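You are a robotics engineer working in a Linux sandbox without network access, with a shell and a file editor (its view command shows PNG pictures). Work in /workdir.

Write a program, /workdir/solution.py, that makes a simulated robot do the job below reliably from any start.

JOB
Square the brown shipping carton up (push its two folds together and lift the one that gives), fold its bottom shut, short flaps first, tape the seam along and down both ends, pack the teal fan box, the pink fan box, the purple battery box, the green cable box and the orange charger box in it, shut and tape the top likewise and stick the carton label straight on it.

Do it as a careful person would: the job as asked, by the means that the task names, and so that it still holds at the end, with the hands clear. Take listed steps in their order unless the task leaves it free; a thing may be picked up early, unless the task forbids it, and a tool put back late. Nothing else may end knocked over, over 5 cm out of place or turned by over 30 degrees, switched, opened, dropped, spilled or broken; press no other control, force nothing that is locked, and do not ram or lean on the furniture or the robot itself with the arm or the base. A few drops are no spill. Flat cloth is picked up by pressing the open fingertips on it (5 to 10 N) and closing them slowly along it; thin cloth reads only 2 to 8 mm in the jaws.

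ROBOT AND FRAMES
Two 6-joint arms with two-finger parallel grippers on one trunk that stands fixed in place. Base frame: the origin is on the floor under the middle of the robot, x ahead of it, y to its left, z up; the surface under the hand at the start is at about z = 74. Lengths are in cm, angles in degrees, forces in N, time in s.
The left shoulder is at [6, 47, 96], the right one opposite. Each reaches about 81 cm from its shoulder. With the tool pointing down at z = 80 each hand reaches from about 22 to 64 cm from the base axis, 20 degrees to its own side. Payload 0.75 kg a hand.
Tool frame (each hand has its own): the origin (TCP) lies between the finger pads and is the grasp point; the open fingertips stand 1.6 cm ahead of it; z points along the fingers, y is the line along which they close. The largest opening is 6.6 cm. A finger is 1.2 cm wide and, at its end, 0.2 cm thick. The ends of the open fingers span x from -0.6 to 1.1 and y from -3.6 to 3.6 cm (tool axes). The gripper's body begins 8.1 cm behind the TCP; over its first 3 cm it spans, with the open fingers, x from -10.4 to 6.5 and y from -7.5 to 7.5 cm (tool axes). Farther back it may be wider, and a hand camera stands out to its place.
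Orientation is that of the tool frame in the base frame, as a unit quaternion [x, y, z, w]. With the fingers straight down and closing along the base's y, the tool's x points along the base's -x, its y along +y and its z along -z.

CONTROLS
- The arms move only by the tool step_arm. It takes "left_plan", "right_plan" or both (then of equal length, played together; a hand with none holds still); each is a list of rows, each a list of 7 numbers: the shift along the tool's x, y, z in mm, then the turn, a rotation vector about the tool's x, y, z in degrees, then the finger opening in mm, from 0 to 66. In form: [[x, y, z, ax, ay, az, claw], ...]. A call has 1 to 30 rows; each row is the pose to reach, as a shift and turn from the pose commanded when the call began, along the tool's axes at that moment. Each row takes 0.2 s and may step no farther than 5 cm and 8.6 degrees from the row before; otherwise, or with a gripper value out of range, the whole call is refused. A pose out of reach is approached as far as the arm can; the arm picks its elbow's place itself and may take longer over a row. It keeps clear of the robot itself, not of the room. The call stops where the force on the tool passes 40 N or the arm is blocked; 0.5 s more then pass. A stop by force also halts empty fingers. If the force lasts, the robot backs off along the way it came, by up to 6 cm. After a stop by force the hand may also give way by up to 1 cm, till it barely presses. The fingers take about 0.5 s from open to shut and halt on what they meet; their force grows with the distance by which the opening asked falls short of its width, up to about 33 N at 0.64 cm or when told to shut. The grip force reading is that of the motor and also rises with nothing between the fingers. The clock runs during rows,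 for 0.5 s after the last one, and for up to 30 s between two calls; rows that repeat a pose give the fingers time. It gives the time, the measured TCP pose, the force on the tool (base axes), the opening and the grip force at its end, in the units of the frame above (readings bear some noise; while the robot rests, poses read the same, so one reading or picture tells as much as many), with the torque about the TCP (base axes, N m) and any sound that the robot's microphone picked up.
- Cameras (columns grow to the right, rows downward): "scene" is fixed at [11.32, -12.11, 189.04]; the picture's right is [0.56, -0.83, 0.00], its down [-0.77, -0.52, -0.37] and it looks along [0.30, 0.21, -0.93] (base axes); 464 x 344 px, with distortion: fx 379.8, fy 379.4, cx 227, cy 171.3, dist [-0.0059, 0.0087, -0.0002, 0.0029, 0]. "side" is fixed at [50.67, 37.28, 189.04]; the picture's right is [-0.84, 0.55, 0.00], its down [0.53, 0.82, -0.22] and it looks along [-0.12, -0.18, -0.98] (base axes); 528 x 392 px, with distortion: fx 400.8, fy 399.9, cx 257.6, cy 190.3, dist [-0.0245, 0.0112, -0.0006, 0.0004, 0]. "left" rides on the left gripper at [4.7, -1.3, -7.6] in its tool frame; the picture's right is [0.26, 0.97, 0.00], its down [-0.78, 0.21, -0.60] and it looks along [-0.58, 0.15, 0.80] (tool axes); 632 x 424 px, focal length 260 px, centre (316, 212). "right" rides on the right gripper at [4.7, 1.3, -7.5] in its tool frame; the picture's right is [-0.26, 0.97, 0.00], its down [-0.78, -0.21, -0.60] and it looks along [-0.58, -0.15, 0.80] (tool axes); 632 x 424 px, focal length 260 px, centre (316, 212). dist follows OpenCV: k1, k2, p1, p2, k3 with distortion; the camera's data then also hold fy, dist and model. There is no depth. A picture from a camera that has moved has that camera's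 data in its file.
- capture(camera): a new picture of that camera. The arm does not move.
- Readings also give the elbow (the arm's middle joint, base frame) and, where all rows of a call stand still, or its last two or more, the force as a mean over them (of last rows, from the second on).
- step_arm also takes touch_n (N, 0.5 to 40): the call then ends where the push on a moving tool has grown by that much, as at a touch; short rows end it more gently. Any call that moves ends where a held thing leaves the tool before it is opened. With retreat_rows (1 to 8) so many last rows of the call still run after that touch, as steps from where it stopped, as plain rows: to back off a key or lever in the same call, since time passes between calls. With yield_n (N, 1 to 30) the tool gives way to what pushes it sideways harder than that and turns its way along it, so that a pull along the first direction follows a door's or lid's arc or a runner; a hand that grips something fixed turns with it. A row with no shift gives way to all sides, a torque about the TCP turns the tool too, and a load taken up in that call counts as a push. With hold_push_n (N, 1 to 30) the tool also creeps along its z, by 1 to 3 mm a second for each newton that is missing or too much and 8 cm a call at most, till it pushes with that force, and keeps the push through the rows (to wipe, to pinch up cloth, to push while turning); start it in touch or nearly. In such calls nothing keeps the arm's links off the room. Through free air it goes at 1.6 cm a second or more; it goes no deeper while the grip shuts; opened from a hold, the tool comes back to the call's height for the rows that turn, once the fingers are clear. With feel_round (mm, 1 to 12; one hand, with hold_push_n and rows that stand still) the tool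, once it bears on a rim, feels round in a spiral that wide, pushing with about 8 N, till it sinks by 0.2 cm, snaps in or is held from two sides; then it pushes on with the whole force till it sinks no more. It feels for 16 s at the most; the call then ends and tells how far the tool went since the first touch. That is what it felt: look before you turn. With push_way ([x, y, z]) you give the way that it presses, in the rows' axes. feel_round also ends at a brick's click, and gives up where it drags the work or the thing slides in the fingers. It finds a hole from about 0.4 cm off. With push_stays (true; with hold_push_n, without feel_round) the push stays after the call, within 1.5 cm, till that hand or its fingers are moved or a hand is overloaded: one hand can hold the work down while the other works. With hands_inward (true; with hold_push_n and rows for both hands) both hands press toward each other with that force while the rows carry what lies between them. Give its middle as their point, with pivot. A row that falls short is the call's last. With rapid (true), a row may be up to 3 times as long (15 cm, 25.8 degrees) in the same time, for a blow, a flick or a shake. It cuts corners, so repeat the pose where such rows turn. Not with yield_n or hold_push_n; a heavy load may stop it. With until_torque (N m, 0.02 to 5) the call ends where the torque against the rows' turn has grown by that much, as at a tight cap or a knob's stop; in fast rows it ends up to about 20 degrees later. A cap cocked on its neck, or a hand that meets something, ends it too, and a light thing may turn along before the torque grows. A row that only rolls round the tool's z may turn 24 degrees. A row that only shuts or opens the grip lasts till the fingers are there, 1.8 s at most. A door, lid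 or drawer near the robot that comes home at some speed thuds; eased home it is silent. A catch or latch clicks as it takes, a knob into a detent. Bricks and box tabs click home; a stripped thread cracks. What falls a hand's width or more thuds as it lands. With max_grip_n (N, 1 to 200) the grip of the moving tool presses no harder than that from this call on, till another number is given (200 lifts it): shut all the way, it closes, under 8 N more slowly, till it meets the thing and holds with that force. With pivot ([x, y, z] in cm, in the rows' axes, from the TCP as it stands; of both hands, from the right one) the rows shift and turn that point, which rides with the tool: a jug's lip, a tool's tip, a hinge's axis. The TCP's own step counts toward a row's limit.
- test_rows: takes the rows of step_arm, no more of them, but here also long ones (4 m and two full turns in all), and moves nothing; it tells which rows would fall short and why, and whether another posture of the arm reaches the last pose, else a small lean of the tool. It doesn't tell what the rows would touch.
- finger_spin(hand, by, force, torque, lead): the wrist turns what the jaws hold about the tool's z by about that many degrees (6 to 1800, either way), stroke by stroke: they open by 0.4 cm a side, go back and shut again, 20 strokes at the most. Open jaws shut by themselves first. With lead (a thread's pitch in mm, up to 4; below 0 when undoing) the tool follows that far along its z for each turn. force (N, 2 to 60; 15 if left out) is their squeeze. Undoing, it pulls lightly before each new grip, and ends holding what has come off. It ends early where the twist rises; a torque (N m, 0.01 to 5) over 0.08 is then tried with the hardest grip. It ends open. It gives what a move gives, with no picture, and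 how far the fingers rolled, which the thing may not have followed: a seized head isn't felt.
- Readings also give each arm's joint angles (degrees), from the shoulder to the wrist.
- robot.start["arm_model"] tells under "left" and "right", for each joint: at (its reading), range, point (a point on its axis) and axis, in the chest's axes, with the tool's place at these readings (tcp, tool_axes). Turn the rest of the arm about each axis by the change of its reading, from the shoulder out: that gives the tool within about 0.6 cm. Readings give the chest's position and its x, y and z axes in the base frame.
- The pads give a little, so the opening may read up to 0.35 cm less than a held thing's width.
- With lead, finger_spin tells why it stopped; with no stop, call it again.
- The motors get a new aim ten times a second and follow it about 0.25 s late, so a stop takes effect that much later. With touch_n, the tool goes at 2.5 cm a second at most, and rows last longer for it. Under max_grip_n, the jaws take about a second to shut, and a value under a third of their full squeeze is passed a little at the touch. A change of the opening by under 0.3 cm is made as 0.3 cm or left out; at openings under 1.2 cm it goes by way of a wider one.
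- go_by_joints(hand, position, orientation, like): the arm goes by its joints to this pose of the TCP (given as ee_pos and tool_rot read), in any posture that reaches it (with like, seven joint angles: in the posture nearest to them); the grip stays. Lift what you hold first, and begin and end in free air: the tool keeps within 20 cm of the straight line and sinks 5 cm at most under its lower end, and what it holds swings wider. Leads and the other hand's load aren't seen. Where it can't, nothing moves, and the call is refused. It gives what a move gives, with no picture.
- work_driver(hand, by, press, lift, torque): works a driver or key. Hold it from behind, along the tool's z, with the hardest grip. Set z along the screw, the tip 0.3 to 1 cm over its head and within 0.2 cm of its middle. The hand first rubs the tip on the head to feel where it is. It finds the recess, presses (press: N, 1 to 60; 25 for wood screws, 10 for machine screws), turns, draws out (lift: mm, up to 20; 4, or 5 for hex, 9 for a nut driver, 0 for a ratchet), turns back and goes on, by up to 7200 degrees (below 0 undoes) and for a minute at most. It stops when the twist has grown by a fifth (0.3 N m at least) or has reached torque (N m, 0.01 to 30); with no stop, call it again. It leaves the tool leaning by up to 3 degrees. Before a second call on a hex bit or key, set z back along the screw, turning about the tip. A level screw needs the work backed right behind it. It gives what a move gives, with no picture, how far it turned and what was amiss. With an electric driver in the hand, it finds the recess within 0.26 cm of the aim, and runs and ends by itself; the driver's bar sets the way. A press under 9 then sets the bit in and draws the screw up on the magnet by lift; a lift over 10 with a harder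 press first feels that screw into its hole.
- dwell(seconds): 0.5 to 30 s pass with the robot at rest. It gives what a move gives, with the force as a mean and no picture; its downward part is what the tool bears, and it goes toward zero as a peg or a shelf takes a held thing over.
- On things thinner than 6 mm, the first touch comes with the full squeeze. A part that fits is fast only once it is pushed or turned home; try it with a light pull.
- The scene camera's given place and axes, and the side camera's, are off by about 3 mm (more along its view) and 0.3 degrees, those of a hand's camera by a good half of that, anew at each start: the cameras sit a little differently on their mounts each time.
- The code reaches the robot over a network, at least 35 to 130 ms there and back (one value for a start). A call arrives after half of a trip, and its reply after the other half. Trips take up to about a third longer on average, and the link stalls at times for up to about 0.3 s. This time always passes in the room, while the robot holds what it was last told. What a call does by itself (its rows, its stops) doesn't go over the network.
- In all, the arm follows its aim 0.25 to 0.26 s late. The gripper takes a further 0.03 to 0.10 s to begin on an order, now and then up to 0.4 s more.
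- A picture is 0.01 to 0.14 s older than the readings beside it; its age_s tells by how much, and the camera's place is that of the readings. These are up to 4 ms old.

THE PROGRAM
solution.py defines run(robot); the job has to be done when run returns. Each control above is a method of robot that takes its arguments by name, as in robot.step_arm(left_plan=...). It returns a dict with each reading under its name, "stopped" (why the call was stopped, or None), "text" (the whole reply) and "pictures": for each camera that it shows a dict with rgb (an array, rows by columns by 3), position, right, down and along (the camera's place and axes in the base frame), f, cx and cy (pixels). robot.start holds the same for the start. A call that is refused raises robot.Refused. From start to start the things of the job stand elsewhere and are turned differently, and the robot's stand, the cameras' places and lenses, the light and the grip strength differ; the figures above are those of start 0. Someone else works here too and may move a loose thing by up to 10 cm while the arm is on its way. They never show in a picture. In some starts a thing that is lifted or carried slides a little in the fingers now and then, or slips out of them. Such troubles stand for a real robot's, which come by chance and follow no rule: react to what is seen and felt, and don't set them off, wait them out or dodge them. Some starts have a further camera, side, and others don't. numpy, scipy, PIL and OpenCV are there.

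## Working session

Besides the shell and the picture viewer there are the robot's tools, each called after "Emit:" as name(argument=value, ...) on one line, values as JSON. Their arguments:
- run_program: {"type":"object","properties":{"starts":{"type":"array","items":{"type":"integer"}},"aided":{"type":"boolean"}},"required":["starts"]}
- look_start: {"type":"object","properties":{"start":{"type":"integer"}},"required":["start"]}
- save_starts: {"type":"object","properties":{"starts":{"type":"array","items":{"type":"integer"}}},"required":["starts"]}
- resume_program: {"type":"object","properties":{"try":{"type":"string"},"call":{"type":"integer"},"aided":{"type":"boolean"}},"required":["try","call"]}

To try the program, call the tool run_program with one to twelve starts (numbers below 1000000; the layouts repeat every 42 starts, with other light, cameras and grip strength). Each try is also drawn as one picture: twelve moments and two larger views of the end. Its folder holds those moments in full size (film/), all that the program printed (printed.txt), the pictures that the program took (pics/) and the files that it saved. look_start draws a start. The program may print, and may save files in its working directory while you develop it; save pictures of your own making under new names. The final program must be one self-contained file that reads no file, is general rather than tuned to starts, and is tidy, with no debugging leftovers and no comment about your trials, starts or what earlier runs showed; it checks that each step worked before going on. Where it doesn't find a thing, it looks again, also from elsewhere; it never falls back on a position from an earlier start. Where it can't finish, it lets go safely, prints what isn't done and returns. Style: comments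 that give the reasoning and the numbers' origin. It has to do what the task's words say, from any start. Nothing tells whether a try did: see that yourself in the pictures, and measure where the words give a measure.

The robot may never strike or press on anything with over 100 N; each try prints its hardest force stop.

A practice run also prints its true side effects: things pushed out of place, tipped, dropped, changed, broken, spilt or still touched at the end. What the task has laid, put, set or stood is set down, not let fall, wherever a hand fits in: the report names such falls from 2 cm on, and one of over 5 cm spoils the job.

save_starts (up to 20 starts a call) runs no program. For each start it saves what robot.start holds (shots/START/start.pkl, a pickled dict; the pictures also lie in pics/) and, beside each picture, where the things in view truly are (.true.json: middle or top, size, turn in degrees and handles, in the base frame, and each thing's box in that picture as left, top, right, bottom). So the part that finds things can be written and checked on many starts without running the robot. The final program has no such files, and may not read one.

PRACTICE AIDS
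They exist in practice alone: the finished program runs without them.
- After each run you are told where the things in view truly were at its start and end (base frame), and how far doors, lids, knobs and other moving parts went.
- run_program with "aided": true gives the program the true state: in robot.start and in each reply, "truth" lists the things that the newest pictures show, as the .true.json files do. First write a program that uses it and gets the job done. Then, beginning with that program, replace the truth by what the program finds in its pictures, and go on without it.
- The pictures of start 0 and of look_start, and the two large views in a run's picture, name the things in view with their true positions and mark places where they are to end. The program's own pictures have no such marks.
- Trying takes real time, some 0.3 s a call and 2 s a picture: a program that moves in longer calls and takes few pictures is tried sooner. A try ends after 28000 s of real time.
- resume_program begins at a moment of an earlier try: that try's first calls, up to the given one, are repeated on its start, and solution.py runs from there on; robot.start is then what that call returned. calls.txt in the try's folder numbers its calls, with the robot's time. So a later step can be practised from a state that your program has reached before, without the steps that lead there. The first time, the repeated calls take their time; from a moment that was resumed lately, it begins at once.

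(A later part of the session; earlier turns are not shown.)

Emit:
run_program(starts=[210,211,212,213,214,215,216,217,218,219,220,221], aided=false)

```text
start 210: the program ran to its end; ended at 933 s after 561 calls; force stops 0; side effects: none; picture: runs/162_start210/film.png
truly, at the start (base frame, cm): brown shipping carton middle [40.9, 17.8, 74.2], turned -93.0 degrees; teal fan box middle [38.7, 37.8, 77.3], turned -7.0 degrees; brown shipping carton inside top [36.4, 18.0, 83.3], turned -93.0 degrees; pink fan box middle [48.0, 48.9, 77.3], turned 175.0 degrees; purple battery box middle [23.4, 54.9, 75.2], turned -101.0 degrees; green cable box middle [45.5, 59.1, 75.2], turned 5.0 degrees; orange charger box middle [31.3, 58.6, 75.7], turned -82.0 degrees; carton label middle [45.5, -39.3, 81.5], turned -68.0 degrees; brown shipping carton back wall middle [40.0, -0.2, 75.2], turned to 178.0 degrees (shut 90.0, open 0.0); brown shipping carton back bottom flap middle [30.4, 0.3, 75.2], turned to 0.0 degrees (shut 90.0, open 0.0); brown shipping carton back top flap middle [49.6, -0.7, 75.2], turned to 0.0 degrees (shut 90.0, open 0.0); brown shipping carton front bottom flap middle [31.3, 18.2, 74.2], turned to 0.0 degrees (shut 90.0, open 0.0); red tape gun middle [39.1, -21.9, 76.9], turned 2.0 degrees; brown shipping carton left bottom flap middle [31.8, 21.7, 74.9], turned to 0.0 degrees (shut 90.0, open 0.0); brown shipping carton left wall middle [41.1, 21.3, 74.9], turned to 2.0 degrees (shut 90.0, open 0.0); brown shipping carton front top flap middle [50.5, 17.3, 74.2], turned to 0.0 degrees (shut 90.0, open 0.0)
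truly, at the end (base frame, cm): brown shipping carton middle [49.4, 2.1, 79.2], turned -98.0 degrees; carton label middle [44.7, 3.0, 84.5], turned -8.0 degrees; brown shipping carton right top flap middle [39.2, -4.6, 83.9], turned to 90.0 degrees (shut 90.0, open 0.0); brown shipping carton left top flap middle [41.4, 11.4, 83.9], turned to 90.0 degrees (shut 90.0, open 0.0); brown shipping carton right wall middle [38.5, -9.2, 79.2], turned to 90.3 degrees (shut 90.0, open 0.0); red tape gun middle [39.1, -22.3, 76.9], turned 1.0 degrees; brown shipping carton left wall middle [42.0, 16.0, 79.2], turned to 90.3 degrees (shut 90.0, open 0.0); brown shipping carton back top flap middle [35.7, 4.1, 84.3], turned to 90.3 degrees (shut 90.0, open 0.0); brown shipping carton front top flap middle [44.8, 2.7, 84.3], turned to 90.3 degrees (shut 90.0, open 0.0); brown shipping carton back wall middle [31.2, 4.8, 79.2], turned to 89.7 degrees (shut 90.0, open 0.0); label feeder middle [47.9, -38.3, 77.7], turned -68.0 degrees
truly, parts that move: brown shipping carton back wall turns from 90 (shut) to 0 (open) degrees: 178 at the start, 45 to 178 on the way, 89.7 at the end; brown shipping carton back bottom flap turns from 90 (shut) to 0 (open) degrees: 0 at the start, -0.7 to 90.3 on the way, 90 at the end; brown shipping carton back top flap turns from 90 (shut) to 0 (open) degrees: 0 at the start, -16.8 to 90.3 on the way, 90.3 at the end; brown shipping carton front bottom flap turns from 90 (shut) to 0 (open) degrees: 0 at the start, 0 to 90.3 on the way, 90 at the end; brown shipping carton left bottom flap turns from 90 (shut) to 0 (open) degrees: 0 at the start, -0.8 to 109.7 on the way, 89.8 at the end; brown shipping carton left wall turns from 90 (shut) to 0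 (open) degrees: 2 at the start, 2 to 135 on the way, 90.3 at the end; brown shipping carton front top flap turns from 90 (shut) to 0 (open) degrees: 0 at the start, -18.8 to 90.3 on the way, 90.3 at the end; brown shipping carton left top flap turns from 90 (shut) to 0 (open) degrees: 0 at the start, -1 to 105.8 on the way, 90 at the end
The carton is packed and labelled.

start 211: the program ran to its end; ended at 931 s after 572 calls; force stops 0; side effects: none; picture: runs/162_start211/film.png
truly, at the start (base frame, cm): brown shipping carton middle [45.2, 9.5, 74.2], turned -95.0 degrees; teal fan box middle [56.1, 36.1, 77.3], turned 0.0 degrees; brown shipping carton inside top [40.7, 9.9, 83.3], turned -95.0 degrees; pink fan box middle [59.6, 50.6, 77.3], turned -125.0 degrees; purple battery box middle [40.8, 29.5, 75.2], turned 27.0 degrees; green cable box middle [45.7, 55.6, 75.2], turned -7.0 degrees; orange charger box middle [36.3, 45.0, 75.7], turned 172.0 degrees; carton label middle [57.8, -40.9, 81.5], turned -90.0 degrees; brown shipping carton back bottom flap middle [33.9, -7.5, 75.2], turned to 0.0 degrees (shut 90.0, open 0.0); brown shipping carton back wall middle [43.5, -8.4, 75.2], turned to 178.0 degrees (shut 90.0, open 0.0); brown shipping carton right bottom flap middle [34.0, -11.1, 74.5], turned to -0.0 degrees (shut 90.0, open 0.0); brown shipping carton front bottom flap middle [35.6, 10.4, 74.2], turned to 0.0 degrees (shut 90.0, open 0.0); brown shipping carton right wall middle [43.2, -11.9, 74.5], turned to 2.0 degrees (shut 90.0, open 0.0); brown shipping carton left bottom flap middle [36.3, 13.8, 74.9], turned to 0.0 degrees (shut 90.0, open 0.0); brown shipping carton left wall middle [45.5, 13.0, 74.9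], turned to 2.0 degrees (shut 90.0, open 0.0); brown shipping carton back top flap middle [53.1, -9.3, 75.2], turned to 0.0 degrees (shut 90.0, open 0.0)
truly, at the end (base frame, cm): brown shipping carton middle [50.9, 1.9, 79.2], turned -100.0 degrees; carton label middle [46.6, 3.5, 84.5], turned -9.0 degrees; brown shipping carton right top flap middle [40.7, -4.2, 83.9], turned to 90.0 degrees (shut 90.0, open 0.0); brown shipping carton left top flap middle [43.1, 11.8, 83.9], turned to 90.0 degrees (shut 90.0, open 0.0); brown shipping carton right wall middle [39.7, -8.7, 79.2], turned to 92.0 degrees (shut 90.0, open 0.0); brown shipping carton back top flap middle [37.4, 4.9, 84.3], turned to 90.3 degrees (shut 90.0, open 0.0); brown shipping carton left wall middle [44.0, 16.3, 79.2], turned to 92.0 degrees (shut 90.0, open 0.0); brown shipping carton back wall middle [32.9, 5.6, 79.2], turned to 88.0 degrees (shut 90.0, open 0.0); brown shipping carton front top flap middle [46.4, 2.7, 84.3], turned to 90.3 degrees (shut 90.0, open 0.0)
truly, parts that move: brown shipping carton back bottom flap turns from 90 (shut) to 0 (open) degrees: 0 at the start, -1.2 to 90.3 on the way, 90 at the end; brown shipping carton back wall turns from 90 (shut) to 0 (open) degrees: 178 at the start, 45 to 178 on the way, 88 at the end; brown shipping carton right bottom flap turns from 90 (shut) to 0 (open) degrees: -0 at the start, -0.5 to 111.1 on the way, 89.7 at the end; brown shipping carton front bottom flap turns from 90 (shut) to 0 (open) degrees: 0 at the start, 0 to 90.3 on the way, 90 at the end; brown shipping carton right wall turns from 90 (shut) to 0 (open) degrees: 2 at the start, 2 to 135 on the way, 92 at the end; brown shipping carton left bottom flap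 turns from 90 (shut) to 0 (open) degrees: 0 at the start, -1.5 to 109.9 on the way, 89.8 at the end; brown shipping carton left wall turns from 90 (shut) to 0 (open) degrees: 2 at the start, 2 to 135 on the way, 92 at the end; brown shipping carton back top flap turns from 90 (shut) to 0 (open) degrees: 0 at the start, -18 to 90.3 on the way, 90.3 at the end
The carton is packed and labelled.

start 212: the program ran to its end; ended at 169 s after 105 calls; force stops 3, the hardest at 68 N; side effects: none; picture: runs/162_start212/film.png
truly, at the start (base frame, cm): brown shipping carton middle [39.0, 14.0, 74.2], turned -90.0 degrees; teal fan box middle [48.0, 33.5, 77.3], turned 0.0 degrees; brown shipping carton inside top [34.5, 14.0, 83.3], turned -90.0 degrees; pink fan box middle [48.0, 43.0, 77.3], turned 2.0 degrees; purple battery box middle [31.0, 32.2, 75.2], turned 0.0 degrees; green cable box middle [31.0, 39.2, 75.2], turned -3.0 degrees; orange charger box middle [42.7, 51.8, 75.7], turned -175.0 degrees; carton label middle [49.5, -39.0, 81.5], turned -90.0 degrees; brown shipping carton back bottom flap middle [29.4, -4.0, 75.2], turned to 0.0 degrees (shut 90.0, open 0.0); brown shipping carton back wall middle [39.0, -4.0, 75.2], turned to 178.0 degrees (shut 90.0, open 0.0); brown shipping carton front bottom flap middle [29.4, 14.0, 74.2], turned to 0.0 degrees (shut 90.0, open 0.0); brown shipping carton left bottom flap middle [29.8, 17.5, 74.9], turned to 0.0 degrees (shut 90.0, open 0.0); brown shipping carton left wall middle [39.0, 17.5, 74.9], turned to 2.0 degrees (shut 90.0, open 0.0); brown shipping carton back top flap middle [48.6, -4.0, 75.2], turned to 0.0 degrees (shut 90.0, open 0.0); brown shipping carton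 front top flap middle [48.6, 14.0, 74.2], turned to 0.0 degrees (shut 90.0, open 0.0); brown shipping carton left top flap middle [48.2, 17.5, 74.9], turned to 0.0 degrees (shut 90.0, open 0.0)
truly, at the end (base frame, cm): brown shipping carton middle [42.2, 9.3, 74.2], turned -98.0 degrees; teal fan box middle [47.7, 29.3, 77.3], turned 8.0 degrees; brown shipping carton inside top [37.8, 9.9, 83.3], turned -98.0 degrees; pink fan box middle [48.0, 43.0, 77.3], turned 2.0 degrees; purple battery box middle [31.0, 32.2, 75.2], turned 0.0 degrees; green cable box middle [31.0, 39.2, 75.2], turned -3.0 degrees; orange charger box middle [42.7, 51.8, 75.7], turned -175.0 degrees; carton label middle [49.5, -39.0, 81.5], turned -90.0 degrees; brown shipping carton back bottom flap middle [30.3, -6.1, 80.7], turned to 0.1 degrees (shut 90.0, open 0.0); brown shipping carton back wall middle [39.8, -7.5, 80.7], turned to 160.2 degrees (shut 90.0, open 0.0); brown shipping carton right bottom flap middle [30.0, -10.2, 77.3], turned to 0.2 degrees (shut 90.0, open 0.0); brown shipping carton left bottom flap middle [33.7, 14.7, 77.6], turned to -0.0 degrees (shut 90.0, open 0.0); red tape gun middle [40.4, -26.1, 76.9], turned 10.0 degrees; brown shipping carton back top flap middle [49.3, -8.9, 80.7], turned to 0.1 degrees (shut 90.0, open 0.0); brown shipping carton left wall middle [42.8, 13.3, 77.6], turned to 19.8 degrees (shut 90.0, open 0.0); brown shipping carton right top flap middle [48.3, -12.9, 77.2], turned to -0.2 degrees (shut 90.0, open 0.0)
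truly, parts that move: brown shipping carton back bottom flap turns from 90 (shut) to 0 (open) degrees: 0 at the start, 0 to 0.1 on the way, 0.1 at the end; brown shipping carton back wall turns from 90 (shut) to 0 (open) degrees: 178 at the start, 100.4 to 178 on the way, 160.2 at the end; brown shipping carton front bottom flap turns from 90 (shut) to 0 (open) degrees: 0 at the start, 0 to 0.1 on the way, 0 at the end; brown shipping carton left bottom flap turns from 90 (shut) to 0 (open) degrees: 0 at the start, 0 to 0 on the way, -0 at the end; brown shipping carton left wall turns from 90 (shut) to 0 (open) degrees: 2 at the start, 2 to 79.6 on the way, 19.8 at the end; brown shipping carton back top flap turns from 90 (shut) to 0 (open) degrees: 0 at the start, 0 to 0.1 on the way, 0.1 at the end; brown shipping carton front top flap turns from 90 (shut) to 0 (open) degrees: 0 at the start, 0 to 1.1 on the way, 1 at the end; brown shipping carton left top flap turns from 90 (shut) to 0 (open) degrees: 0 at the start, 0 to 0 on the way, -0 at the end
While squaring the carton, the arm was stopped: stopped in row 18 (left hand): the force on the tool passed its limit at 68 N (the readings are from after the stop); the commanded pose is now the measured one.
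While squaring the carton, the arm was stopped: stopped in row 19 (left hand): the force on the tool passed its limit at 54 N (the readings are from after the stop); the commanded pose is now the measured one.
While squaring the carton, the arm was stopped: stopped in row 1 (left hand): the force on the tool passed its limit at 45 N (the readings are from after the stop); the commanded pose is now the measured one.
Not done: squaring the carton; standing it bottom up; folding the bottom shut; taping the bottom to one end; turning the carton round; taping the bottom to the other end; turning it upright; packing the teal box; packing the pink box; making room between the fans; packing the purple box; packing the green box; packing the orange box; folding the top shut; taping the top to one end; turning the carton round; taping the top to the other end; sticking the label on.

start 213: the program ran to its end; ended at 1047 s after 657 calls; force stops 0; side effects: none; picture: runs/162_start213/film.png
truly, at the start (base frame, cm): brown shipping carton middle [39.0, 14.0, 74.2], turned -90.0 degrees; teal fan box middle [59.2, 22.4, 77.3], turned -95.0 degrees; brown shipping carton inside top [34.5, 14.0, 83.3], turned -90.0 degrees; pink fan box middle [53.4, 41.7, 77.3], turned 150.0 degrees; purple battery box middle [41.0, 29.9, 75.2], turned -6.0 degrees; green cable box middle [33.9, 44.5, 75.2], turned -178.0 degrees; orange charger box middle [29.6, 54.5, 75.7], turned 30.0 degrees; carton label middle [49.5, -39.0, 81.5], turned -90.0 degrees; brown shipping carton back bottom flap middle [29.4, -4.0, 75.2], turned to 0.0 degrees (shut 90.0, open 0.0); brown shipping carton right bottom flap middle [29.8, -7.5, 74.5], turned to -0.0 degrees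 (shut 90.0, open 0.0); brown shipping carton back wall middle [39.0, -4.0, 75.2], turned to 178.0 degrees (shut 90.0, open 0.0); brown shipping carton front bottom flap middle [29.4, 14.0, 74.2], turned to 0.0 degrees (shut 90.0, open 0.0); brown shipping carton left bottom flap middle [29.8, 17.5, 74.9], turned to 0.0 degrees (shut 90.0, open 0.0); brown shipping carton right wall middle [39.0, -7.5, 74.5], turned to 2.0 degrees (shut 90.0, open 0.0); brown shipping carton left wall middle [39.0, 17.5, 74.9], turned to 2.0 degrees (shut 90.0, open 0.0); brown shipping carton back top flap middle [48.6, -4.0, 75.2], turned to 0.0 degrees (shut 90.0, open 0.0)
truly, at the end (base frame, cm): brown shipping carton middle [53.8, 2.0, 79.2], turned -97.0 degrees; carton label middle [49.3, 2.6, 84.5], turned -7.0 degrees; brown shipping carton right top flap middle [43.7, -5.1, 83.9], turned to 90.0 degrees (shut 90.0, open 0.0); brown shipping carton left top flap middle [45.6, 11.0, 83.9], turned to 90.0 degrees (shut 90.0, open 0.0); brown shipping carton right wall middle [43.2, -9.6, 79.2], turned to 89.6 degrees (shut 90.0, open 0.0); red tape gun middle [40.1, -26.2, 76.9], turned 11.0 degrees; brown shipping carton back top flap middle [40.0, 3.4, 84.3], turned to 90.3 degrees (shut 90.0, open 0.0); brown shipping carton left wall middle [46.1, 15.6, 79.2], turned to 89.6 degrees (shut 90.0, open 0.0); brown shipping carton back wall middle [35.5, 4.0, 79.2], turned to 90.4 degrees (shut 90.0, open 0.0); brown shipping carton front top flap middle [49.2, 2.5, 84.3], turned to 90.3 degrees (shut 90.0, open 0.0); label feeder middle [52.1, -39.0, 77.7], turned -90.0 degrees
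truly, parts that move: brown shipping carton back bottom flap turns from 90 (shut) to 0 (open) degrees: 0 at the start, -0.8 to 90.3 on the way, 90 at the end; brown shipping carton right bottom flap turns from 90 (shut) to 0 (open) degrees: -0 at the start, -0.6 to 110.9 on the way, 89.7 at the end; brown shipping carton back wall turns from 90 (shut) to 0 (open) degrees: 178 at the start, 45 to 178 on the way, 90.4 at the end; brown shipping carton front bottom flap turns from 90 (shut) to 0 (open) degrees: 0 at the start, 0 to 90.3 on the way, 90 at the end; brown shipping carton left bottom flap turns from 90 (shut) to 0 (open) degrees: 0 at the start, -1.2 to 110.9 on the way, 89.8 at the end; brown shipping carton right wall turns from 90 (shut) to 0 (open) degrees: 2 at the start, 2 to 135 on the way, 89.6 at the end; brown shipping carton left wall turns from 90 (shut) to 0 (open) degrees: 2 at the start, 2 to 135 on the way, 89.6 at the end; brown shipping carton back top flap turns from 90 (shut) to 0 (open) degrees: 0 at the start, -19.9 to 90.3 on the way, 90.3 at the end
While packing the teal box, the fingers missed the teal box.
While packing the teal box, the fingers missed the teal box.
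While packing the teal box, the fingers missed the teal box.
While packing the purple box, the arm was stopped: stopped in row 7 (left hand): the held thing left the tool; the commanded pose is now the measured one.
While taping, the arm was stopped: stopped in row 10 (right hand): the held thing left the tool; the commanded pose is now the measured one.
The carton is packed and labelled.

start 214: the program ran to its end; ended at 902 s after 549 calls; force stops 0; side effects: none; picture: runs/162_start214/film.png
truly, at the start (base frame, cm): brown shipping carton middle [34.0, 14.0, 74.2], turned -90.0 degrees; teal fan box middle [43.0, 33.5, 77.3], turned 0.0 degrees; brown shipping carton inside top [29.5, 14.0, 83.3], turned -90.0 degrees; pink fan box middle [48.8, 48.7, 77.3], turned 158.0 degrees; purple battery box middle [31.7, 55.0, 75.2], turned -158.0 degrees; green cable box middle [22.7, 35.8, 75.2], turned 164.0 degrees; orange charger box middle [22.9, 45.2, 75.7], turned -108.0 degrees; carton label middle [44.5, -39.0, 81.5], turned -90.0 degrees; brown shipping carton back bottom flap middle [24.4, -4.0, 75.2], turned to 0.0 degrees (shut 90.0, open 0.0); brown shipping carton back wall middle [34.0, -4.0, 75.2], turned to 178.0 degrees (shut 90.0, open 0.0); brown shipping carton right bottom flap middle [24.8, -7.5, 74.5], turned to -0.0 degrees (shut 90.0, open 0.0); brown shipping carton right wall middle [34.0, -7.5, 74.5], turned to 2.0 degrees (shut 90.0, open 0.0); brown shipping carton front bottom flap middle [24.4, 14.0, 74.2], turned to 0.0 degrees (shut 90.0, open 0.0); brown shipping carton back top flap middle [43.6, -4.0, 75.2], turned to 0.0 degrees (shut 90.0, open 0.0); brown shipping carton left bottom flap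 middle [24.8, 17.5, 74.9], turned to 0.0 degrees (shut 90.0, open 0.0); brown shipping carton left wall middle [34.0, 17.5, 74.9], turned to 2.0 degrees (shut 90.0, open 0.0)
truly, at the end (base frame, cm): brown shipping carton middle [49.3, 2.5, 79.2], turned -97.0 degrees; carton label middle [45.1, 2.8, 84.5], turned -8.0 degrees; brown shipping carton right top flap middle [39.2, -4.7, 83.9], turned to 90.0 degrees (shut 90.0, open 0.0); brown shipping carton left top flap middle [41.2, 11.4, 83.9], turned to 90.0 degrees (shut 90.0, open 0.0); brown shipping carton right wall middle [38.7, -9.2, 79.2], turned to 88.9 degrees (shut 90.0, open 0.0); red tape gun middle [35.3, -25.9, 76.9], turned 12.0 degrees; brown shipping carton left wall middle [41.7, 16.0, 79.2], turned to 88.9 degrees (shut 90.0, open 0.0); brown shipping carton back top flap middle [35.6, 3.8, 84.3], turned to 90.3 degrees (shut 90.0, open 0.0); brown shipping carton front top flap middle [44.8, 3.0, 84.3], turned to 90.3 degrees (shut 90.0, open 0.0); brown shipping carton back wall middle [31.1, 4.3, 79.2], turned to 91.1 degrees (shut 90.0, open 0.0); label feeder middle [47.1, -39.0, 77.7], turned -90.0 degrees
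truly, parts that move: brown shipping carton back bottom flap turns from 90 (shut) to 0 (open) degrees: 0 at the start, -1.5 to 90.3 on the way, 90 at the end; brown shipping carton back wall turns from 90 (shut) to 0 (open) degrees: 178 at the start, 45 to 178 on the way, 91.1 at the end; brown shipping carton right bottom flap turns from 90 (shut) to 0 (open) degrees: -0 at the start, -0.6 to 110.6 on the way, 89.7 at the end; brown shipping carton right wall turns from 90 (shut) to 0 (open) degrees: 2 at the start, 2 to 135 on the way, 88.9 at the end; brown shipping carton front bottom flap turns from 90 (shut) to 0 (open) degrees: 0 at the start, 0 to 90.3 on the way, 90 at the end; brown shipping carton back top flap turns from 90 (shut) to 0 (open) degrees: 0 at the start, -18.5 to 90.3 on the way, 90.3 at the end; brown shipping carton left bottom flap turns from 90 (shut) to 0 (open) degrees: 0 at the start, -2.1 to 109.9 on the way, 89.8 at the end; brown shipping carton left wall turns from 90 (shut) to 0 (open) degrees: 2 at the start, 2 to 135 on the way, 88.9 at the end
The carton is packed and labelled.

start 215: the program ran to its end; ended at 1108 s after 697 calls; force stops 0; side effects: none; picture: runs/162_start215/film.png
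truly, at the start (base frame, cm): brown shipping carton middle [39.0, 14.0, 74.2], turned -90.0 degrees; teal fan box middle [55.5, 41.6, 77.3], turned -13.0 degrees; brown shipping carton inside top [34.5, 14.0, 83.3], turned -90.0 degrees; pink fan box middle [33.2, 44.3, 77.3], turned 2.0 degrees; purple battery box middle [51.7, 30.7, 75.2], turned 22.0 degrees; green cable box middle [28.0, 53.7, 75.2], turned 99.0 degrees; orange charger box middle [45.2, 53.6, 75.7], turned -165.0 degrees; carton label middle [49.5, -39.0, 81.5], turned -90.0 degrees; brown shipping carton back bottom flap middle [29.4, -4.0, 75.2], turned to 0.0 degrees (shut 90.0, open 0.0); brown shipping carton right bottom flap middle [29.8, -7.5, 74.5], turned to -0.0 degrees (shut 90.0, open 0.0); brown shipping carton back wall middle [39.0, -4.0, 75.2], turned to 178.0 degrees (shut 90.0, open 0.0); brown shipping carton right wall middle [39.0, -7.5, 74.5], turned to 2.0 degrees (shut 90.0, open 0.0); brown shipping carton front bottom flap middle [29.4, 14.0, 74.2], turned to 0.0 degrees (shut 90.0, open 0.0); brown shipping carton left bottom flap middle [29.8, 17.5, 74.9], turned to 0.0 degrees (shut 90.0, open 0.0); brown shipping carton left wall middle [39.0, 17.5, 74.9], turned to 2.0 degrees (shut 90.0, open 0.0); brown shipping carton back top flap middle [48.6, -4.0, 75.2], turned to 0.0 degrees (shut 90.0, open 0.0)
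truly, at the end (base frame, cm): brown shipping carton middle [54.2, 0.2, 79.2], turned -99.0 degrees; carton label middle [49.4, 1.3, 84.5], turned -9.0 degrees; brown shipping carton right top flap middle [44.0, -6.1, 83.9], turned to 90.0 degrees (shut 90.0, open 0.0); brown shipping carton right wall middle [43.1, -10.6, 79.2], turned to 91.8 degrees (shut 90.0, open 0.0); red tape gun middle [40.3, -26.0, 76.9], turned 11.0 degrees; brown shipping carton back top flap middle [40.6, 2.9, 84.3], turned to 90.2 degrees (shut 90.0, open 0.0); brown shipping carton left top flap middle [46.3, 9.9, 83.9], turned to 90.0 degrees (shut 90.0, open 0.0); brown shipping carton left wall middle [47.1, 14.4, 79.2], turned to 91.8 degrees (shut 90.0, open 0.0); brown shipping carton front top flap middle [49.6, 0.9, 84.3], turned to 90.3 degrees (shut 90.0, open 0.0); brown shipping carton back wall middle [36.1, 3.6, 79.2], turned to 88.2 degrees (shut 90.0, open 0.0); label feeder middle [52.1, -39.0, 77.7], turned -90.0 degrees
truly, parts that move: brown shipping carton back bottom flap turns from 90 (shut) to 0 (open) degrees: 0 at the start, -1.1 to 90.3 on the way, 90 at the end; brown shipping carton right bottom flap turns from 90 (shut) to 0 (open) degrees: -0 at the start, -2 to 110.5 on the way, 89.7 at the end; brown shipping carton back wall turns from 90 (shut) to 0 (open) degrees: 178 at the start, 45 to 178 on the way, 88.2 at the end; brown shipping carton right wall turns from 90 (shut) to 0 (open) degrees: 2 at the start, 2 to 135 on the way, 91.8 at the end; brown shipping carton front bottom flap turns from 90 (shut) to 0 (open) degrees: 0 at the start, 0 to 90.3 on the way, 90 at the end; brown shipping carton left bottom flap turns from 90 (shut) to 0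 (open) degrees: 0 at the start, -1.6 to 109.9 on the way, 89.8 at the end; brown shipping carton left wall turns from 90 (shut) to 0 (open) degrees: 2 at the start, 2 to 135 on the way, 91.8 at the end; brown shipping carton back top flap turns from 90 (shut) to 0 (open) degrees: 0 at the start, -18.3 to 90.3 on the way, 90.2 at the end
While packing the teal box, the fingers missed the teal box.
While packing the orange box, the fingers missed the orange box.
While packing the orange box, the arm was stopped: stopped in row 9 (left hand): the held thing left the tool; the commanded pose is now the measured one.
While packing the orange box, the arm was stopped: stopped in row 7 (left hand): the held thing left the tool; the commanded pose is now the measured one.
While packing the orange box, the fingers missed the orange box.
While packing the orange box, the fingers missed the orange box.
While packing the orange box, the arm was stopped: stopped in row 5 (left hand): the held thing left the tool; the commanded pose is now the measured one.
While packing the orange box, it does not get into the carton.
The carton is packed and labelled.

start 216: the program ran to its end; ended at 902 s after 566 calls; force stops 0; side effects: none; picture: runs/162_start216/film.png
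truly, at the start (base frame, cm): teal fan box middle [47.0, 40.0, 77.3], turned 23.0 degrees; brown shipping carton inside top [22.9, 17.2, 83.3], turned -81.0 degrees; pink fan box middle [47.2, 53.6, 77.3], turned -178.0 degrees; purple battery box middle [26.1, 36.9, 75.2], turned 5.0 degrees; green cable box middle [30.6, 43.8, 75.2], turned -12.0 degrees; orange charger box middle [31.7, 52.7, 75.7], turned 23.0 degrees; carton label middle [40.7, -39.2, 81.5], turned -80.0 degrees; brown shipping carton back wall middle [30.0, 0.1, 75.2], turned to 178.0 degrees (shut 90.0, open 0.0); brown shipping carton right wall middle [30.5, -3.4, 74.5], turned to 2.0 degrees (shut 90.0, open 0.0); brown shipping carton back bottom flap middle [20.5, -1.3, 75.2], turned to 0.0 degrees (shut 90.0, open 0.0); brown shipping carton back top flap middle [39.5, 1.5, 75.2], turned to 0.0 degrees (shut 90.0, open 0.0); brown shipping carton right bottom flap middle [21.4, -4.8, 74.5], turned to -0.0 degrees (shut 90.0, open 0.0); brown shipping carton front bottom flap middle [17.8, 16.4, 74.2], turned to 0.0 degrees (shut 90.0, open 0.0); brown shipping carton left wall middle [26.8, 21.4, 74.9], turned to 2.0 degrees (shut 90.0, open 0.0); brown shipping carton front top flap middle [36.8, 19.3, 74.2], turned to 0.0 degrees (shut 90.0, open 0.0); brown shipping carton left bottom flap middle [17.6, 20.0, 74.9], turned to 0.0 degrees (shut 90.0, open 0.0)
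truly, at the end (base frame, cm): brown shipping carton middle [49.5, 2.5, 79.2], turned -97.0 degrees; carton label middle [45.4, 4.0, 84.5], turned -8.0 degrees; brown shipping carton right top flap middle [39.2, -4.5, 83.9], turned to 90.0 degrees (shut 90.0, open 0.0); brown shipping carton left top flap middle [41.5, 11.5, 83.9], turned to 90.0 degrees (shut 90.0, open 0.0); brown shipping carton right wall middle [38.7, -9.1, 79.2], turned to 89.0 degrees (shut 90.0, open 0.0); brown shipping carton left wall middle [42.0, 16.1, 79.2], turned to 89.0 degrees (shut 90.0, open 0.0); brown shipping carton back top flap middle [35.8, 4.0, 84.3], turned to 90.2 degrees (shut 90.0, open 0.0); red tape gun middle [40.9, -21.2, 76.9], turned 1.0 degrees; brown shipping carton front top flap middle [45.0, 3.1, 84.3], turned to 90.3 degrees (shut 90.0, open 0.0); brown shipping carton back wall middle [31.2, 4.5, 79.2], turned to 91.0 degrees (shut 90.0, open 0.0); label feeder middle [43.3, -38.7, 77.7], turned -80.0 degrees
truly, parts that move: brown shipping carton back wall turns from 90 (shut) to 0 (open) degrees: 178 at the start, 45 to 178 on the way, 91 at the end; brown shipping carton right wall turns from 90 (shut) to 0 (open) degrees: 2 at the start, 2 to 135 on the way, 89 at the end; brown shipping carton back bottom flap turns from 90 (shut) to 0 (open) degrees: 0 at the start, -0.6 to 90.3 on the way, 90 at the end; brown shipping carton back top flap turns from 90 (shut) to 0 (open) degrees: 0 at the start, -17.1 to 90.3 on the way, 90.2 at the end; brown shipping carton right bottom flap turns from 90 (shut) to 0 (open) degrees: -0 at the start, -0.3 to 110.5 on the way, 89.7 at the end; brown shipping carton front bottom flap turns from 90 (shut) to 0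 (open) degrees: 0 at the start, -1.5 to 90.3 on the way, 90 at the end; brown shipping carton left wall turns from 90 (shut) to 0 (open) degrees: 2 at the start, 2 to 135 on the way, 89 at the end; brown shipping carton front top flap turns from 90 (shut) to 0 (open) degrees: 0 at the start, -17 to 90.3 on the way, 90.3 at the end
The carton is packed and labelled.

start 217: the program ran to its end; ended at 879 s after 554 calls; force stops 0; side effects: none; picture: runs/162_start217/film.png
truly, at the start (base frame, cm): brown shipping carton middle [41.4, 12.4, 74.2], turned -86.0 degrees; teal fan box middle [52.4, 32.3, 77.3], turned -166.0 degrees; brown shipping carton inside top [37.0, 12.1, 83.3], turned -86.0 degrees; pink fan box middle [55.6, 47.8, 77.3], turned 38.0 degrees; purple battery box middle [26.1, 32.5, 75.2], turned -29.0 degrees; green cable box middle [27.1, 44.6, 75.2], turned 77.0 degrees; orange charger box middle [38.2, 51.6, 75.7], turned -105.0 degrees; carton label middle [51.1, -40.2, 81.5], turned -101.0 degrees; brown shipping carton back bottom flap middle [33.2, -6.2, 75.2], turned to 0.0 degrees (shut 90.0, open 0.0); brown shipping carton front bottom flap middle [31.8, 11.7, 74.2], turned to 0.0 degrees (shut 90.0, open 0.0); brown shipping carton right bottom flap middle [33.9, -9.7, 74.5], turned to -0.0 degrees (shut 90.0, open 0.0); brown shipping carton left bottom flap middle [31.9, 15.2, 74.9], turned to 0.0 degrees (shut 90.0, open 0.0); brown shipping carton back wall middle [42.8, -5.5, 75.2], turned to 178.0 degrees (shut 90.0, open 0.0); brown shipping carton right wall middle [43.1, -9.0, 74.5], turned to 2.0 degrees (shut 90.0, open 0.0); brown shipping carton left wall middle [41.1, 15.9, 74.9],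 turned to 2.0 degrees (shut 90.0, open 0.0); brown shipping carton back top flap middle [52.4, -4.7, 75.2], turned to 0.0 degrees (shut 90.0, open 0.0)
truly, at the end (base frame, cm): brown shipping carton middle [55.6, 1.3, 79.2], turned -96.0 degrees; carton label middle [50.7, 2.0, 84.5], turned -7.0 degrees; brown shipping carton right top flap middle [45.8, -5.5, 83.9], turned to 90.0 degrees (shut 90.0, open 0.0); brown shipping carton left top flap middle [47.2, 10.7, 83.9], turned to 90.0 degrees (shut 90.0, open 0.0); brown shipping carton right wall middle [45.2, -10.0, 79.2], turned to 92.0 degrees (shut 90.0, open 0.0); brown shipping carton back top flap middle [42.0, 3.4, 84.3], turned to 90.1 degrees (shut 90.0, open 0.0); brown shipping carton left wall middle [47.9, 15.2, 79.2], turned to 92.0 degrees (shut 90.0, open 0.0); red tape gun middle [46.4, -24.0, 76.9], turned 3.0 degrees; brown shipping carton back wall middle [37.4, 3.9, 79.2], turned to 88.0 degrees (shut 90.0, open 0.0); brown shipping carton front top flap middle [51.1, 1.8, 84.3], turned to 90.3 degrees (shut 90.0, open 0.0)
truly, parts that move: brown shipping carton back bottom flap turns from 90 (shut) to 0 (open) degrees: 0 at the start, -0.1 to 90.3 on the way, 90 at the end; brown shipping carton front bottom flap turns from 90 (shut) to 0 (open) degrees: 0 at the start, 0 to 90.3 on the way, 90 at the end; brown shipping carton right bottom flap turns from 90 (shut) to 0 (open) degrees: -0 at the start, -0.5 to 110.2 on the way, 89.7 at the end; brown shipping carton left bottom flap turns from 90 (shut) to 0 (open) degrees: 0 at the start, -1.2 to 110.3 on the way, 89.8 at the end; brown shipping carton back wall turns from 90 (shut) to 0 (open) degrees: 178 at the start,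 45 to 178 on the way, 88 at the end; brown shipping carton right wall turns from 90 (shut) to 0 (open) degrees: 2 at the start, 2 to 135 on the way, 92 at the end; brown shipping carton left wall turns from 90 (shut) to 0 (open) degrees: 2 at the start, 2 to 135 on the way, 92 at the end; brown shipping carton back top flap turns from 90 (shut) to 0 (open) degrees: 0 at the start, -18.3 to 90.3 on the way, 90.1 at the end
The carton is packed and labelled.

start 218: the program ran to its end; ended at 889 s after 548 calls; force stops 0; side effects: none; picture: runs/162_start218/film.png
truly, at the start (base frame, cm): brown shipping carton middle [39.0, 14.0, 74.2], turned -90.0 degrees; teal fan box middle [48.9, 31.2, 77.3], turned 173.0 degrees; brown shipping carton inside top [34.5, 14.0, 83.3], turned -90.0 degrees; pink fan box middle [55.5, 46.9, 77.3], turned 16.0 degrees; purple battery box middle [39.0, 47.5, 75.2], turned -7.0 degrees; green cable box middle [31.0, 39.2, 75.2], turned -3.0 degrees; orange charger box middle [29.8, 54.0, 75.7], turned -93.0 degrees; carton label middle [49.5, -39.0, 81.5], turned -90.0 degrees; brown shipping carton back bottom flap middle [29.4, -4.0, 75.2], turned to 0.0 degrees (shut 90.0, open 0.0); brown shipping carton right bottom flap middle [29.8, -7.5, 74.5], turned to -0.0 degrees (shut 90.0, open 0.0); brown shipping carton back wall middle [39.0, -4.0, 75.2], turned to 178.0 degrees (shut 90.0, open 0.0); brown shipping carton front bottom flap middle [29.4, 14.0, 74.2], turned to 0.0 degrees (shut 90.0, open 0.0); brown shipping carton left bottom flap middle [29.8, 17.5, 74.9], turned to 0.0 degrees (shut 90.0, open 0.0); brown shipping carton right wall middle [39.0, -7.5, 74.5], turned to 2.0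 degrees (shut 90.0, open 0.0); brown shipping carton left wall middle [39.0, 17.5, 74.9], turned to 2.0 degrees (shut 90.0, open 0.0); brown shipping carton back top flap middle [48.6, -4.0, 75.2], turned to 0.0 degrees (shut 90.0, open 0.0)
truly, at the end (base frame, cm): brown shipping carton middle [54.2, 1.2, 79.2], turned -98.0 degrees; carton label middle [49.7, 2.1, 84.5], turned -8.0 degrees; brown shipping carton right top flap middle [44.0, -5.4, 83.9], turned to 90.0 degrees (shut 90.0, open 0.0); brown shipping carton right wall middle [43.3, -10.0, 79.2], turned to 90.2 degrees (shut 90.0, open 0.0); brown shipping carton left top flap middle [46.2, 10.6, 83.9], turned to 90.0 degrees (shut 90.0, open 0.0); red tape gun middle [40.5, -25.8, 76.9], turned 11.0 degrees; brown shipping carton back top flap middle [40.5, 3.3, 84.3], turned to 90.3 degrees (shut 90.0, open 0.0); brown shipping carton left wall middle [46.9, 15.2, 79.2], turned to 90.2 degrees (shut 90.0, open 0.0); brown shipping carton back wall middle [36.0, 4.0, 79.2], turned to 89.8 degrees (shut 90.0, open 0.0); brown shipping carton front top flap middle [49.7, 1.9, 84.3], turned to 90.3 degrees (shut 90.0, open 0.0); label feeder middle [52.1, -39.0, 77.7], turned -90.0 degrees
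truly, parts that move: brown shipping carton back bottom flap turns from 90 (shut) to 0 (open) degrees: 0 at the start, 0 to 90.3 on the way, 90 at the end; brown shipping carton right bottom flap turns from 90 (shut) to 0 (open) degrees: -0 at the start, -0 to 111.2 on the way, 89.8 at the end; brown shipping carton back wall turns from 90 (shut) to 0 (open) degrees: 178 at the start, 45 to 178 on the way, 89.8 at the end; brown shipping carton front bottom flap turns from 90 (shut) to 0 (open) degrees: 0 at the start, 0 to 90.3 on the way, 90 at the end; brown shipping carton left bottom flap turns from 90 (shut) to 0 (open) degrees: 0 at the start, -0.3 to 109.8 on the way, 89.8 at the end; brown shipping carton right wall turns from 90 (shut) to 0 (open) degrees: 2 at the start, 2 to 135 on the way, 90.2 at the end; brown shipping carton left wall turns from 90 (shut) to 0 (open) degrees: 2 at the start, 2 to 135 on the way, 90.2 at the end; brown shipping carton back top flap turns from 90 (shut) to 0 (open) degrees: 0 at the start, -18 to 90.3 on the way, 90.3 at the end
The carton is packed and labelled.

start 219: the program ran to its end; ended at 926 s after 560 calls; force stops 0; side effects: none; picture: runs/162_start219/film.png
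truly, at the start (base frame, cm): brown shipping carton middle [41.5, 10.3, 74.2], turned -113.0 degrees; teal fan box middle [49.7, 35.2, 77.3], turned 0.0 degrees; brown shipping carton inside top [37.4, 12.0, 83.3], turned -113.0 degrees; pink fan box middle [44.0, 43.9, 77.3], turned 7.0 degrees; purple battery box middle [27.2, 49.2, 75.2], turned -102.0 degrees; green cable box middle [32.3, 30.3, 75.2], turned -36.0 degrees; orange charger box middle [50.3, 54.1, 75.7], turned -92.0 degrees; carton label middle [50.3, -41.0, 81.5], turned -77.0 degrees; brown shipping carton back bottom flap middle [25.7, -2.6, 75.2], turned to 0.0 degrees (shut 90.0, open 0.0); brown shipping carton back wall middle [34.6, -6.3, 75.2], turned to 178.0 degrees (shut 90.0, open 0.0); brown shipping carton right bottom flap middle [24.7, -6.0, 74.5], turned to -0.0 degrees (shut 90.0, open 0.0); brown shipping carton right wall middle [33.2, -9.6, 74.5], turned to 2.0 degrees (shut 90.0, open 0.0); brown shipping carton front bottom flap middle [32.6, 14.0, 74.2], turned to 0.0 degrees (shut 90.0, open 0.0); brown shipping carton left bottom flap middle [34.3, 17.1, 74.9], turned to 0.0 degrees (shut 90.0, open 0.0); brown shipping carton back top flap middle [43.5, -10.0, 75.2], turned to 0.0 degrees (shut 90.0, open 0.0); brown shipping carton left wall middle [42.8, 13.5, 74.9], turned to 2.0 degrees (shut 90.0, open 0.0)
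truly, at the end (base frame, cm): brown shipping carton middle [53.7, 2.7, 79.2], turned -93.0 degrees; carton label middle [49.7, 3.4, 84.5], turned -4.0 degrees; brown shipping carton right top flap middle [44.3, -4.6, 83.9], turned to 90.0 degrees (shut 90.0, open 0.0); brown shipping carton left top flap middle [44.8, 11.6, 83.9], turned to 90.0 degrees (shut 90.0, open 0.0); brown shipping carton right wall middle [43.9, -9.1, 79.2], turned to 92.0 degrees (shut 90.0, open 0.0); brown shipping carton back top flap middle [40.0, 4.1, 84.3], turned to 90.3 degrees (shut 90.0, open 0.0); brown shipping carton left wall middle [45.2, 16.2, 79.2], turned to 92.0 degrees (shut 90.0, open 0.0); brown shipping carton back wall middle [35.4, 4.3, 79.2], turned to 88.0 degrees (shut 90.0, open 0.0); brown shipping carton front top flap middle [49.1, 3.0, 84.3], turned to 90.3 degrees (shut 90.0, open 0.0); red tape gun middle [49.0, -27.6, 76.9], turned -5.0 degrees; label feeder middle [52.8, -40.5, 77.7], turned -77.0 degrees
truly, parts that move: brown shipping carton back bottom flap turns from 90 (shut) to 0 (open) degrees: 0 at the start, 0 to 90.3 on the way, 90 at the end; brown shipping carton back wall turns from 90 (shut) to 0 (open) degrees: 178 at the start, 45 to 178 on the way, 88 at the end; brown shipping carton right bottom flap turns from 90 (shut) to 0 (open) degrees: -0 at the start, -0.8 to 111.2 on the way, 89.7 at the end; brown shipping carton right wall turns from 90 (shut) to 0 (open) degrees: 2 at the start, 2 to 135 on the way, 92 at the end; brown shipping carton front bottom flap turns from 90 (shut) to 0 (open) degrees: 0 at the start, 0 to 90.3 on the way, 90 at the end; brown shipping carton left bottom flap turns from 90 (shut) to 0 (open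) degrees: 0 at the start, -1.9 to 109.6 on the way, 89.8 at the end; brown shipping carton back top flap turns from 90 (shut) to 0 (open) degrees: 0 at the start, -18.2 to 90.3 on the way, 90.3 at the end; brown shipping carton left wall turns from 90 (shut) to 0 (open) degrees: 2 at the start, 2 to 135 on the way, 92 at the end
The carton is packed and labelled.

start 220: the program ran to its end; ended at 901 s after 577 calls; force stops 0; side effects: none; picture: runs/162_start220/film.png
truly, at the start (base frame, cm): brown shipping carton middle [42.1, 15.3, 74.2], turned -102.0 degrees; teal fan box middle [60.5, 32.5, 77.3], turned -179.0 degrees; brown shipping carton inside top [37.7, 16.2, 83.3], turned -102.0 degrees; pink fan box middle [54.7, 42.5, 77.3], turned 11.0 degrees; purple battery box middle [25.0, 44.3, 75.2], turned -85.0 degrees; green cable box middle [33.1, 40.9, 75.2], turned -138.0 degrees; orange charger box middle [46.0, 54.2, 75.7], turned 175.0 degrees; carton label middle [62.3, -29.8, 81.5], turned -93.0 degrees; red tape gun middle [40.2, -30.2, 76.9], turned 21.0 degrees; brown shipping carton left bottom flap middle [33.8, 20.6, 74.9], turned to 0.0 degrees (shut 90.0, open 0.0); brown shipping carton left wall middle [42.8, 18.7, 74.9], turned to 2.0 degrees (shut 90.0, open 0.0); brown shipping carton front bottom flap middle [32.6, 17.2, 74.2], turned to 0.0 degrees (shut 90.0, open 0.0); brown shipping carton left top flap middle [51.8, 16.8, 74.9], turned to 0.0 degrees (shut 90.0, open 0.0); label feeder middle [64.9, -29.9, 77.7], turned -93.0 degrees; brown shipping carton front top flap middle [51.5, 13.3, 74.2], turned to 0.0 degrees (shut 90.0, open 0.0); wide plug middle [46.8, -79.4, 74.4], turned -90.0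 degrees
truly, at the end (base frame, cm): brown shipping carton middle [49.9, 1.7, 79.2], turned -98.0 degrees; carton label middle [44.9, 2.8, 84.5], turned -8.0 degrees; brown shipping carton right top flap middle [39.7, -4.9, 83.9], turned to 90.0 degrees (shut 90.0, open 0.0); brown shipping carton left top flap middle [41.9, 11.2, 83.9], turned to 90.0 degrees (shut 90.0, open 0.0); brown shipping carton right wall middle [39.0, -9.4, 79.2], turned to 91.0 degrees (shut 90.0, open 0.0); brown shipping carton back top flap middle [36.3, 4.0, 84.3], turned to 90.3 degrees (shut 90.0, open 0.0); brown shipping carton left wall middle [42.6, 15.7, 79.2], turned to 91.0 degrees (shut 90.0, open 0.0); red tape gun middle [40.7, -30.0, 76.9], turned 21.0 degrees; brown shipping carton front top flap middle [45.3, 2.4, 84.3], turned to 90.3 degrees (shut 90.0, open 0.0); brown shipping carton back wall middle [31.7, 4.7, 79.2], turned to 89.0 degrees (shut 90.0, open 0.0)
truly, parts that move: brown shipping carton left bottom flap turns from 90 (shut) to 0 (open) degrees: 0 at the start, 0 to 109.9 on the way, 89.8 at the end; brown shipping carton left wall turns from 90 (shut) to 0 (open) degrees: 2 at the start, 2 to 135 on the way, 91 at the end; brown shipping carton front bottom flap turns from 90 (shut) to 0 (open) degrees: 0 at the start, 0 to 90.3 on the way, 90.1 at the end; brown shipping carton left top flap turns from 90 (shut) to 0 (open) degrees: 0 at the start, -0.2 to 105.9 on the way, 90 at the end; brown shipping carton front top flap turns from 90 (shut) to 0 (open) degrees: 0 at the start, -16.7 to 90.3 on the way, 90.3 at the end; brown shipping carton right wall turns from 90 (shut) to 0 (open) degrees: 2 at the start, 2 to 135 on the way, 91 at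 the end; brown shipping carton right bottom flap turns from 90 (shut) to 0 (open) degrees: -0 at the start, -0 to 110.6 on the way, 89.8 at the end; brown shipping carton back wall turns from 90 (shut) to 0 (open) degrees: 178 at the start, 45 to 178 on the way, 89 at the end
While packing the pink box, the fingers missed the pink box.
The carton is packed and labelled.

start 221: the program ran to its end; ended at 906 s after 574 calls; force stops 0; side effects: none; picture: runs/162_start221/film.png
truly, at the start (base frame, cm): brown shipping carton middle [41.9, 15.3, 74.2], turned -101.0 degrees; teal fan box middle [59.6, 37.5, 77.3], turned -23.0 degrees; brown shipping carton inside top [37.5, 16.1, 83.3], turned -101.0 degrees; pink fan box middle [41.0, 41.1, 77.3], turned 59.0 degrees; purple battery box middle [26.9, 34.5, 75.2], turned 20.0 degrees; green cable box middle [27.2, 53.1, 75.2], turned -20.0 degrees; orange charger box middle [28.0, 43.0, 75.7], turned 32.0 degrees; carton label middle [60.7, -38.0, 81.5], turned -88.0 degrees; brown shipping carton back bottom flap middle [28.9, -0.5, 75.2], turned to 0.0 degrees (shut 90.0, open 0.0); brown shipping carton right bottom flap middle [28.6, -4.0, 74.5], turned to -0.0 degrees (shut 90.0, open 0.0); brown shipping carton back wall middle [38.4, -2.4, 75.2], turned to 178.0 degrees (shut 90.0, open 0.0); brown shipping carton right wall middle [37.7, -5.8, 74.5], turned to 2.0 degrees (shut 90.0, open 0.0); brown shipping carton front bottom flap middle [32.4, 17.1, 74.2], turned to 0.0 degrees (shut 90.0, open 0.0); brown shipping carton left bottom flap middle [33.5, 20.5, 74.9], turned to 0.0 degrees (shut 90.0, open 0.0); brown shipping carton back top flap middle [47.8, -4.2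, 75.2], turned to 0.0 degrees (shut 90.0, open 0.0); brown shipping carton left wall middle [42.5, 18.7, 74.9], turned to 2.0 degrees (shut 90.0, open 0.0)
truly, at the end (base frame, cm): brown shipping carton middle [49.4, 2.4, 79.2], turned -98.0 degrees; carton label middle [44.8, 3.2, 84.5], turned -8.0 degrees; brown shipping carton right top flap middle [39.1, -4.4, 83.9], turned to 90.0 degrees (shut 90.0, open 0.0); brown shipping carton left top flap middle [41.4, 11.6, 83.9], turned to 90.0 degrees (shut 90.0, open 0.0); brown shipping carton right wall middle [38.5, -9.0, 79.2], turned to 89.5 degrees (shut 90.0, open 0.0); brown shipping carton left wall middle [42.0, 16.2, 79.2], turned to 89.5 degrees (shut 90.0, open 0.0); brown shipping carton back top flap middle [35.7, 4.2, 84.3], turned to 90.3 degrees (shut 90.0, open 0.0); brown shipping carton back wall middle [31.2, 4.8, 79.2], turned to 90.5 degrees (shut 90.0, open 0.0); red tape gun middle [44.8, -23.3, 76.9], turned 1.0 degrees; brown shipping carton front top flap middle [44.8, 3.0, 84.3], turned to 90.3 degrees (shut 90.0, open 0.0)
truly, parts that move: brown shipping carton back bottom flap turns from 90 (shut) to 0 (open) degrees: 0 at the start, -0.6 to 90.3 on the way, 90 at the end; brown shipping carton right bottom flap turns from 90 (shut) to 0 (open) degrees: -0 at the start, -0 to 110.9 on the way, 89.8 at the end; brown shipping carton back wall turns from 90 (shut) to 0 (open) degrees: 178 at the start, 45 to 178 on the way, 90.5 at the end; brown shipping carton right wall turns from 90 (shut) to 0 (open) degrees: 2 at the start, 2 to 135 on the way, 89.5 at the end; brown shipping carton front bottom flap turns from 90 (shut) to 0 (open) degrees: 0 at the start, 0 to 90.3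 on the way, 90 at the end; brown shipping carton left bottom flap turns from 90 (shut) to 0 (open) degrees: 0 at the start, -0.6 to 109.7 on the way, 89.8 at the end; brown shipping carton back top flap turns from 90 (shut) to 0 (open) degrees: 0 at the start, -16.9 to 90.3 on the way, 90.3 at the end; brown shipping carton left wall turns from 90 (shut) to 0 (open) degrees: 2 at the start, 2 to 135 on the way, 89.5 at the end
The carton is packed and labelled.
```

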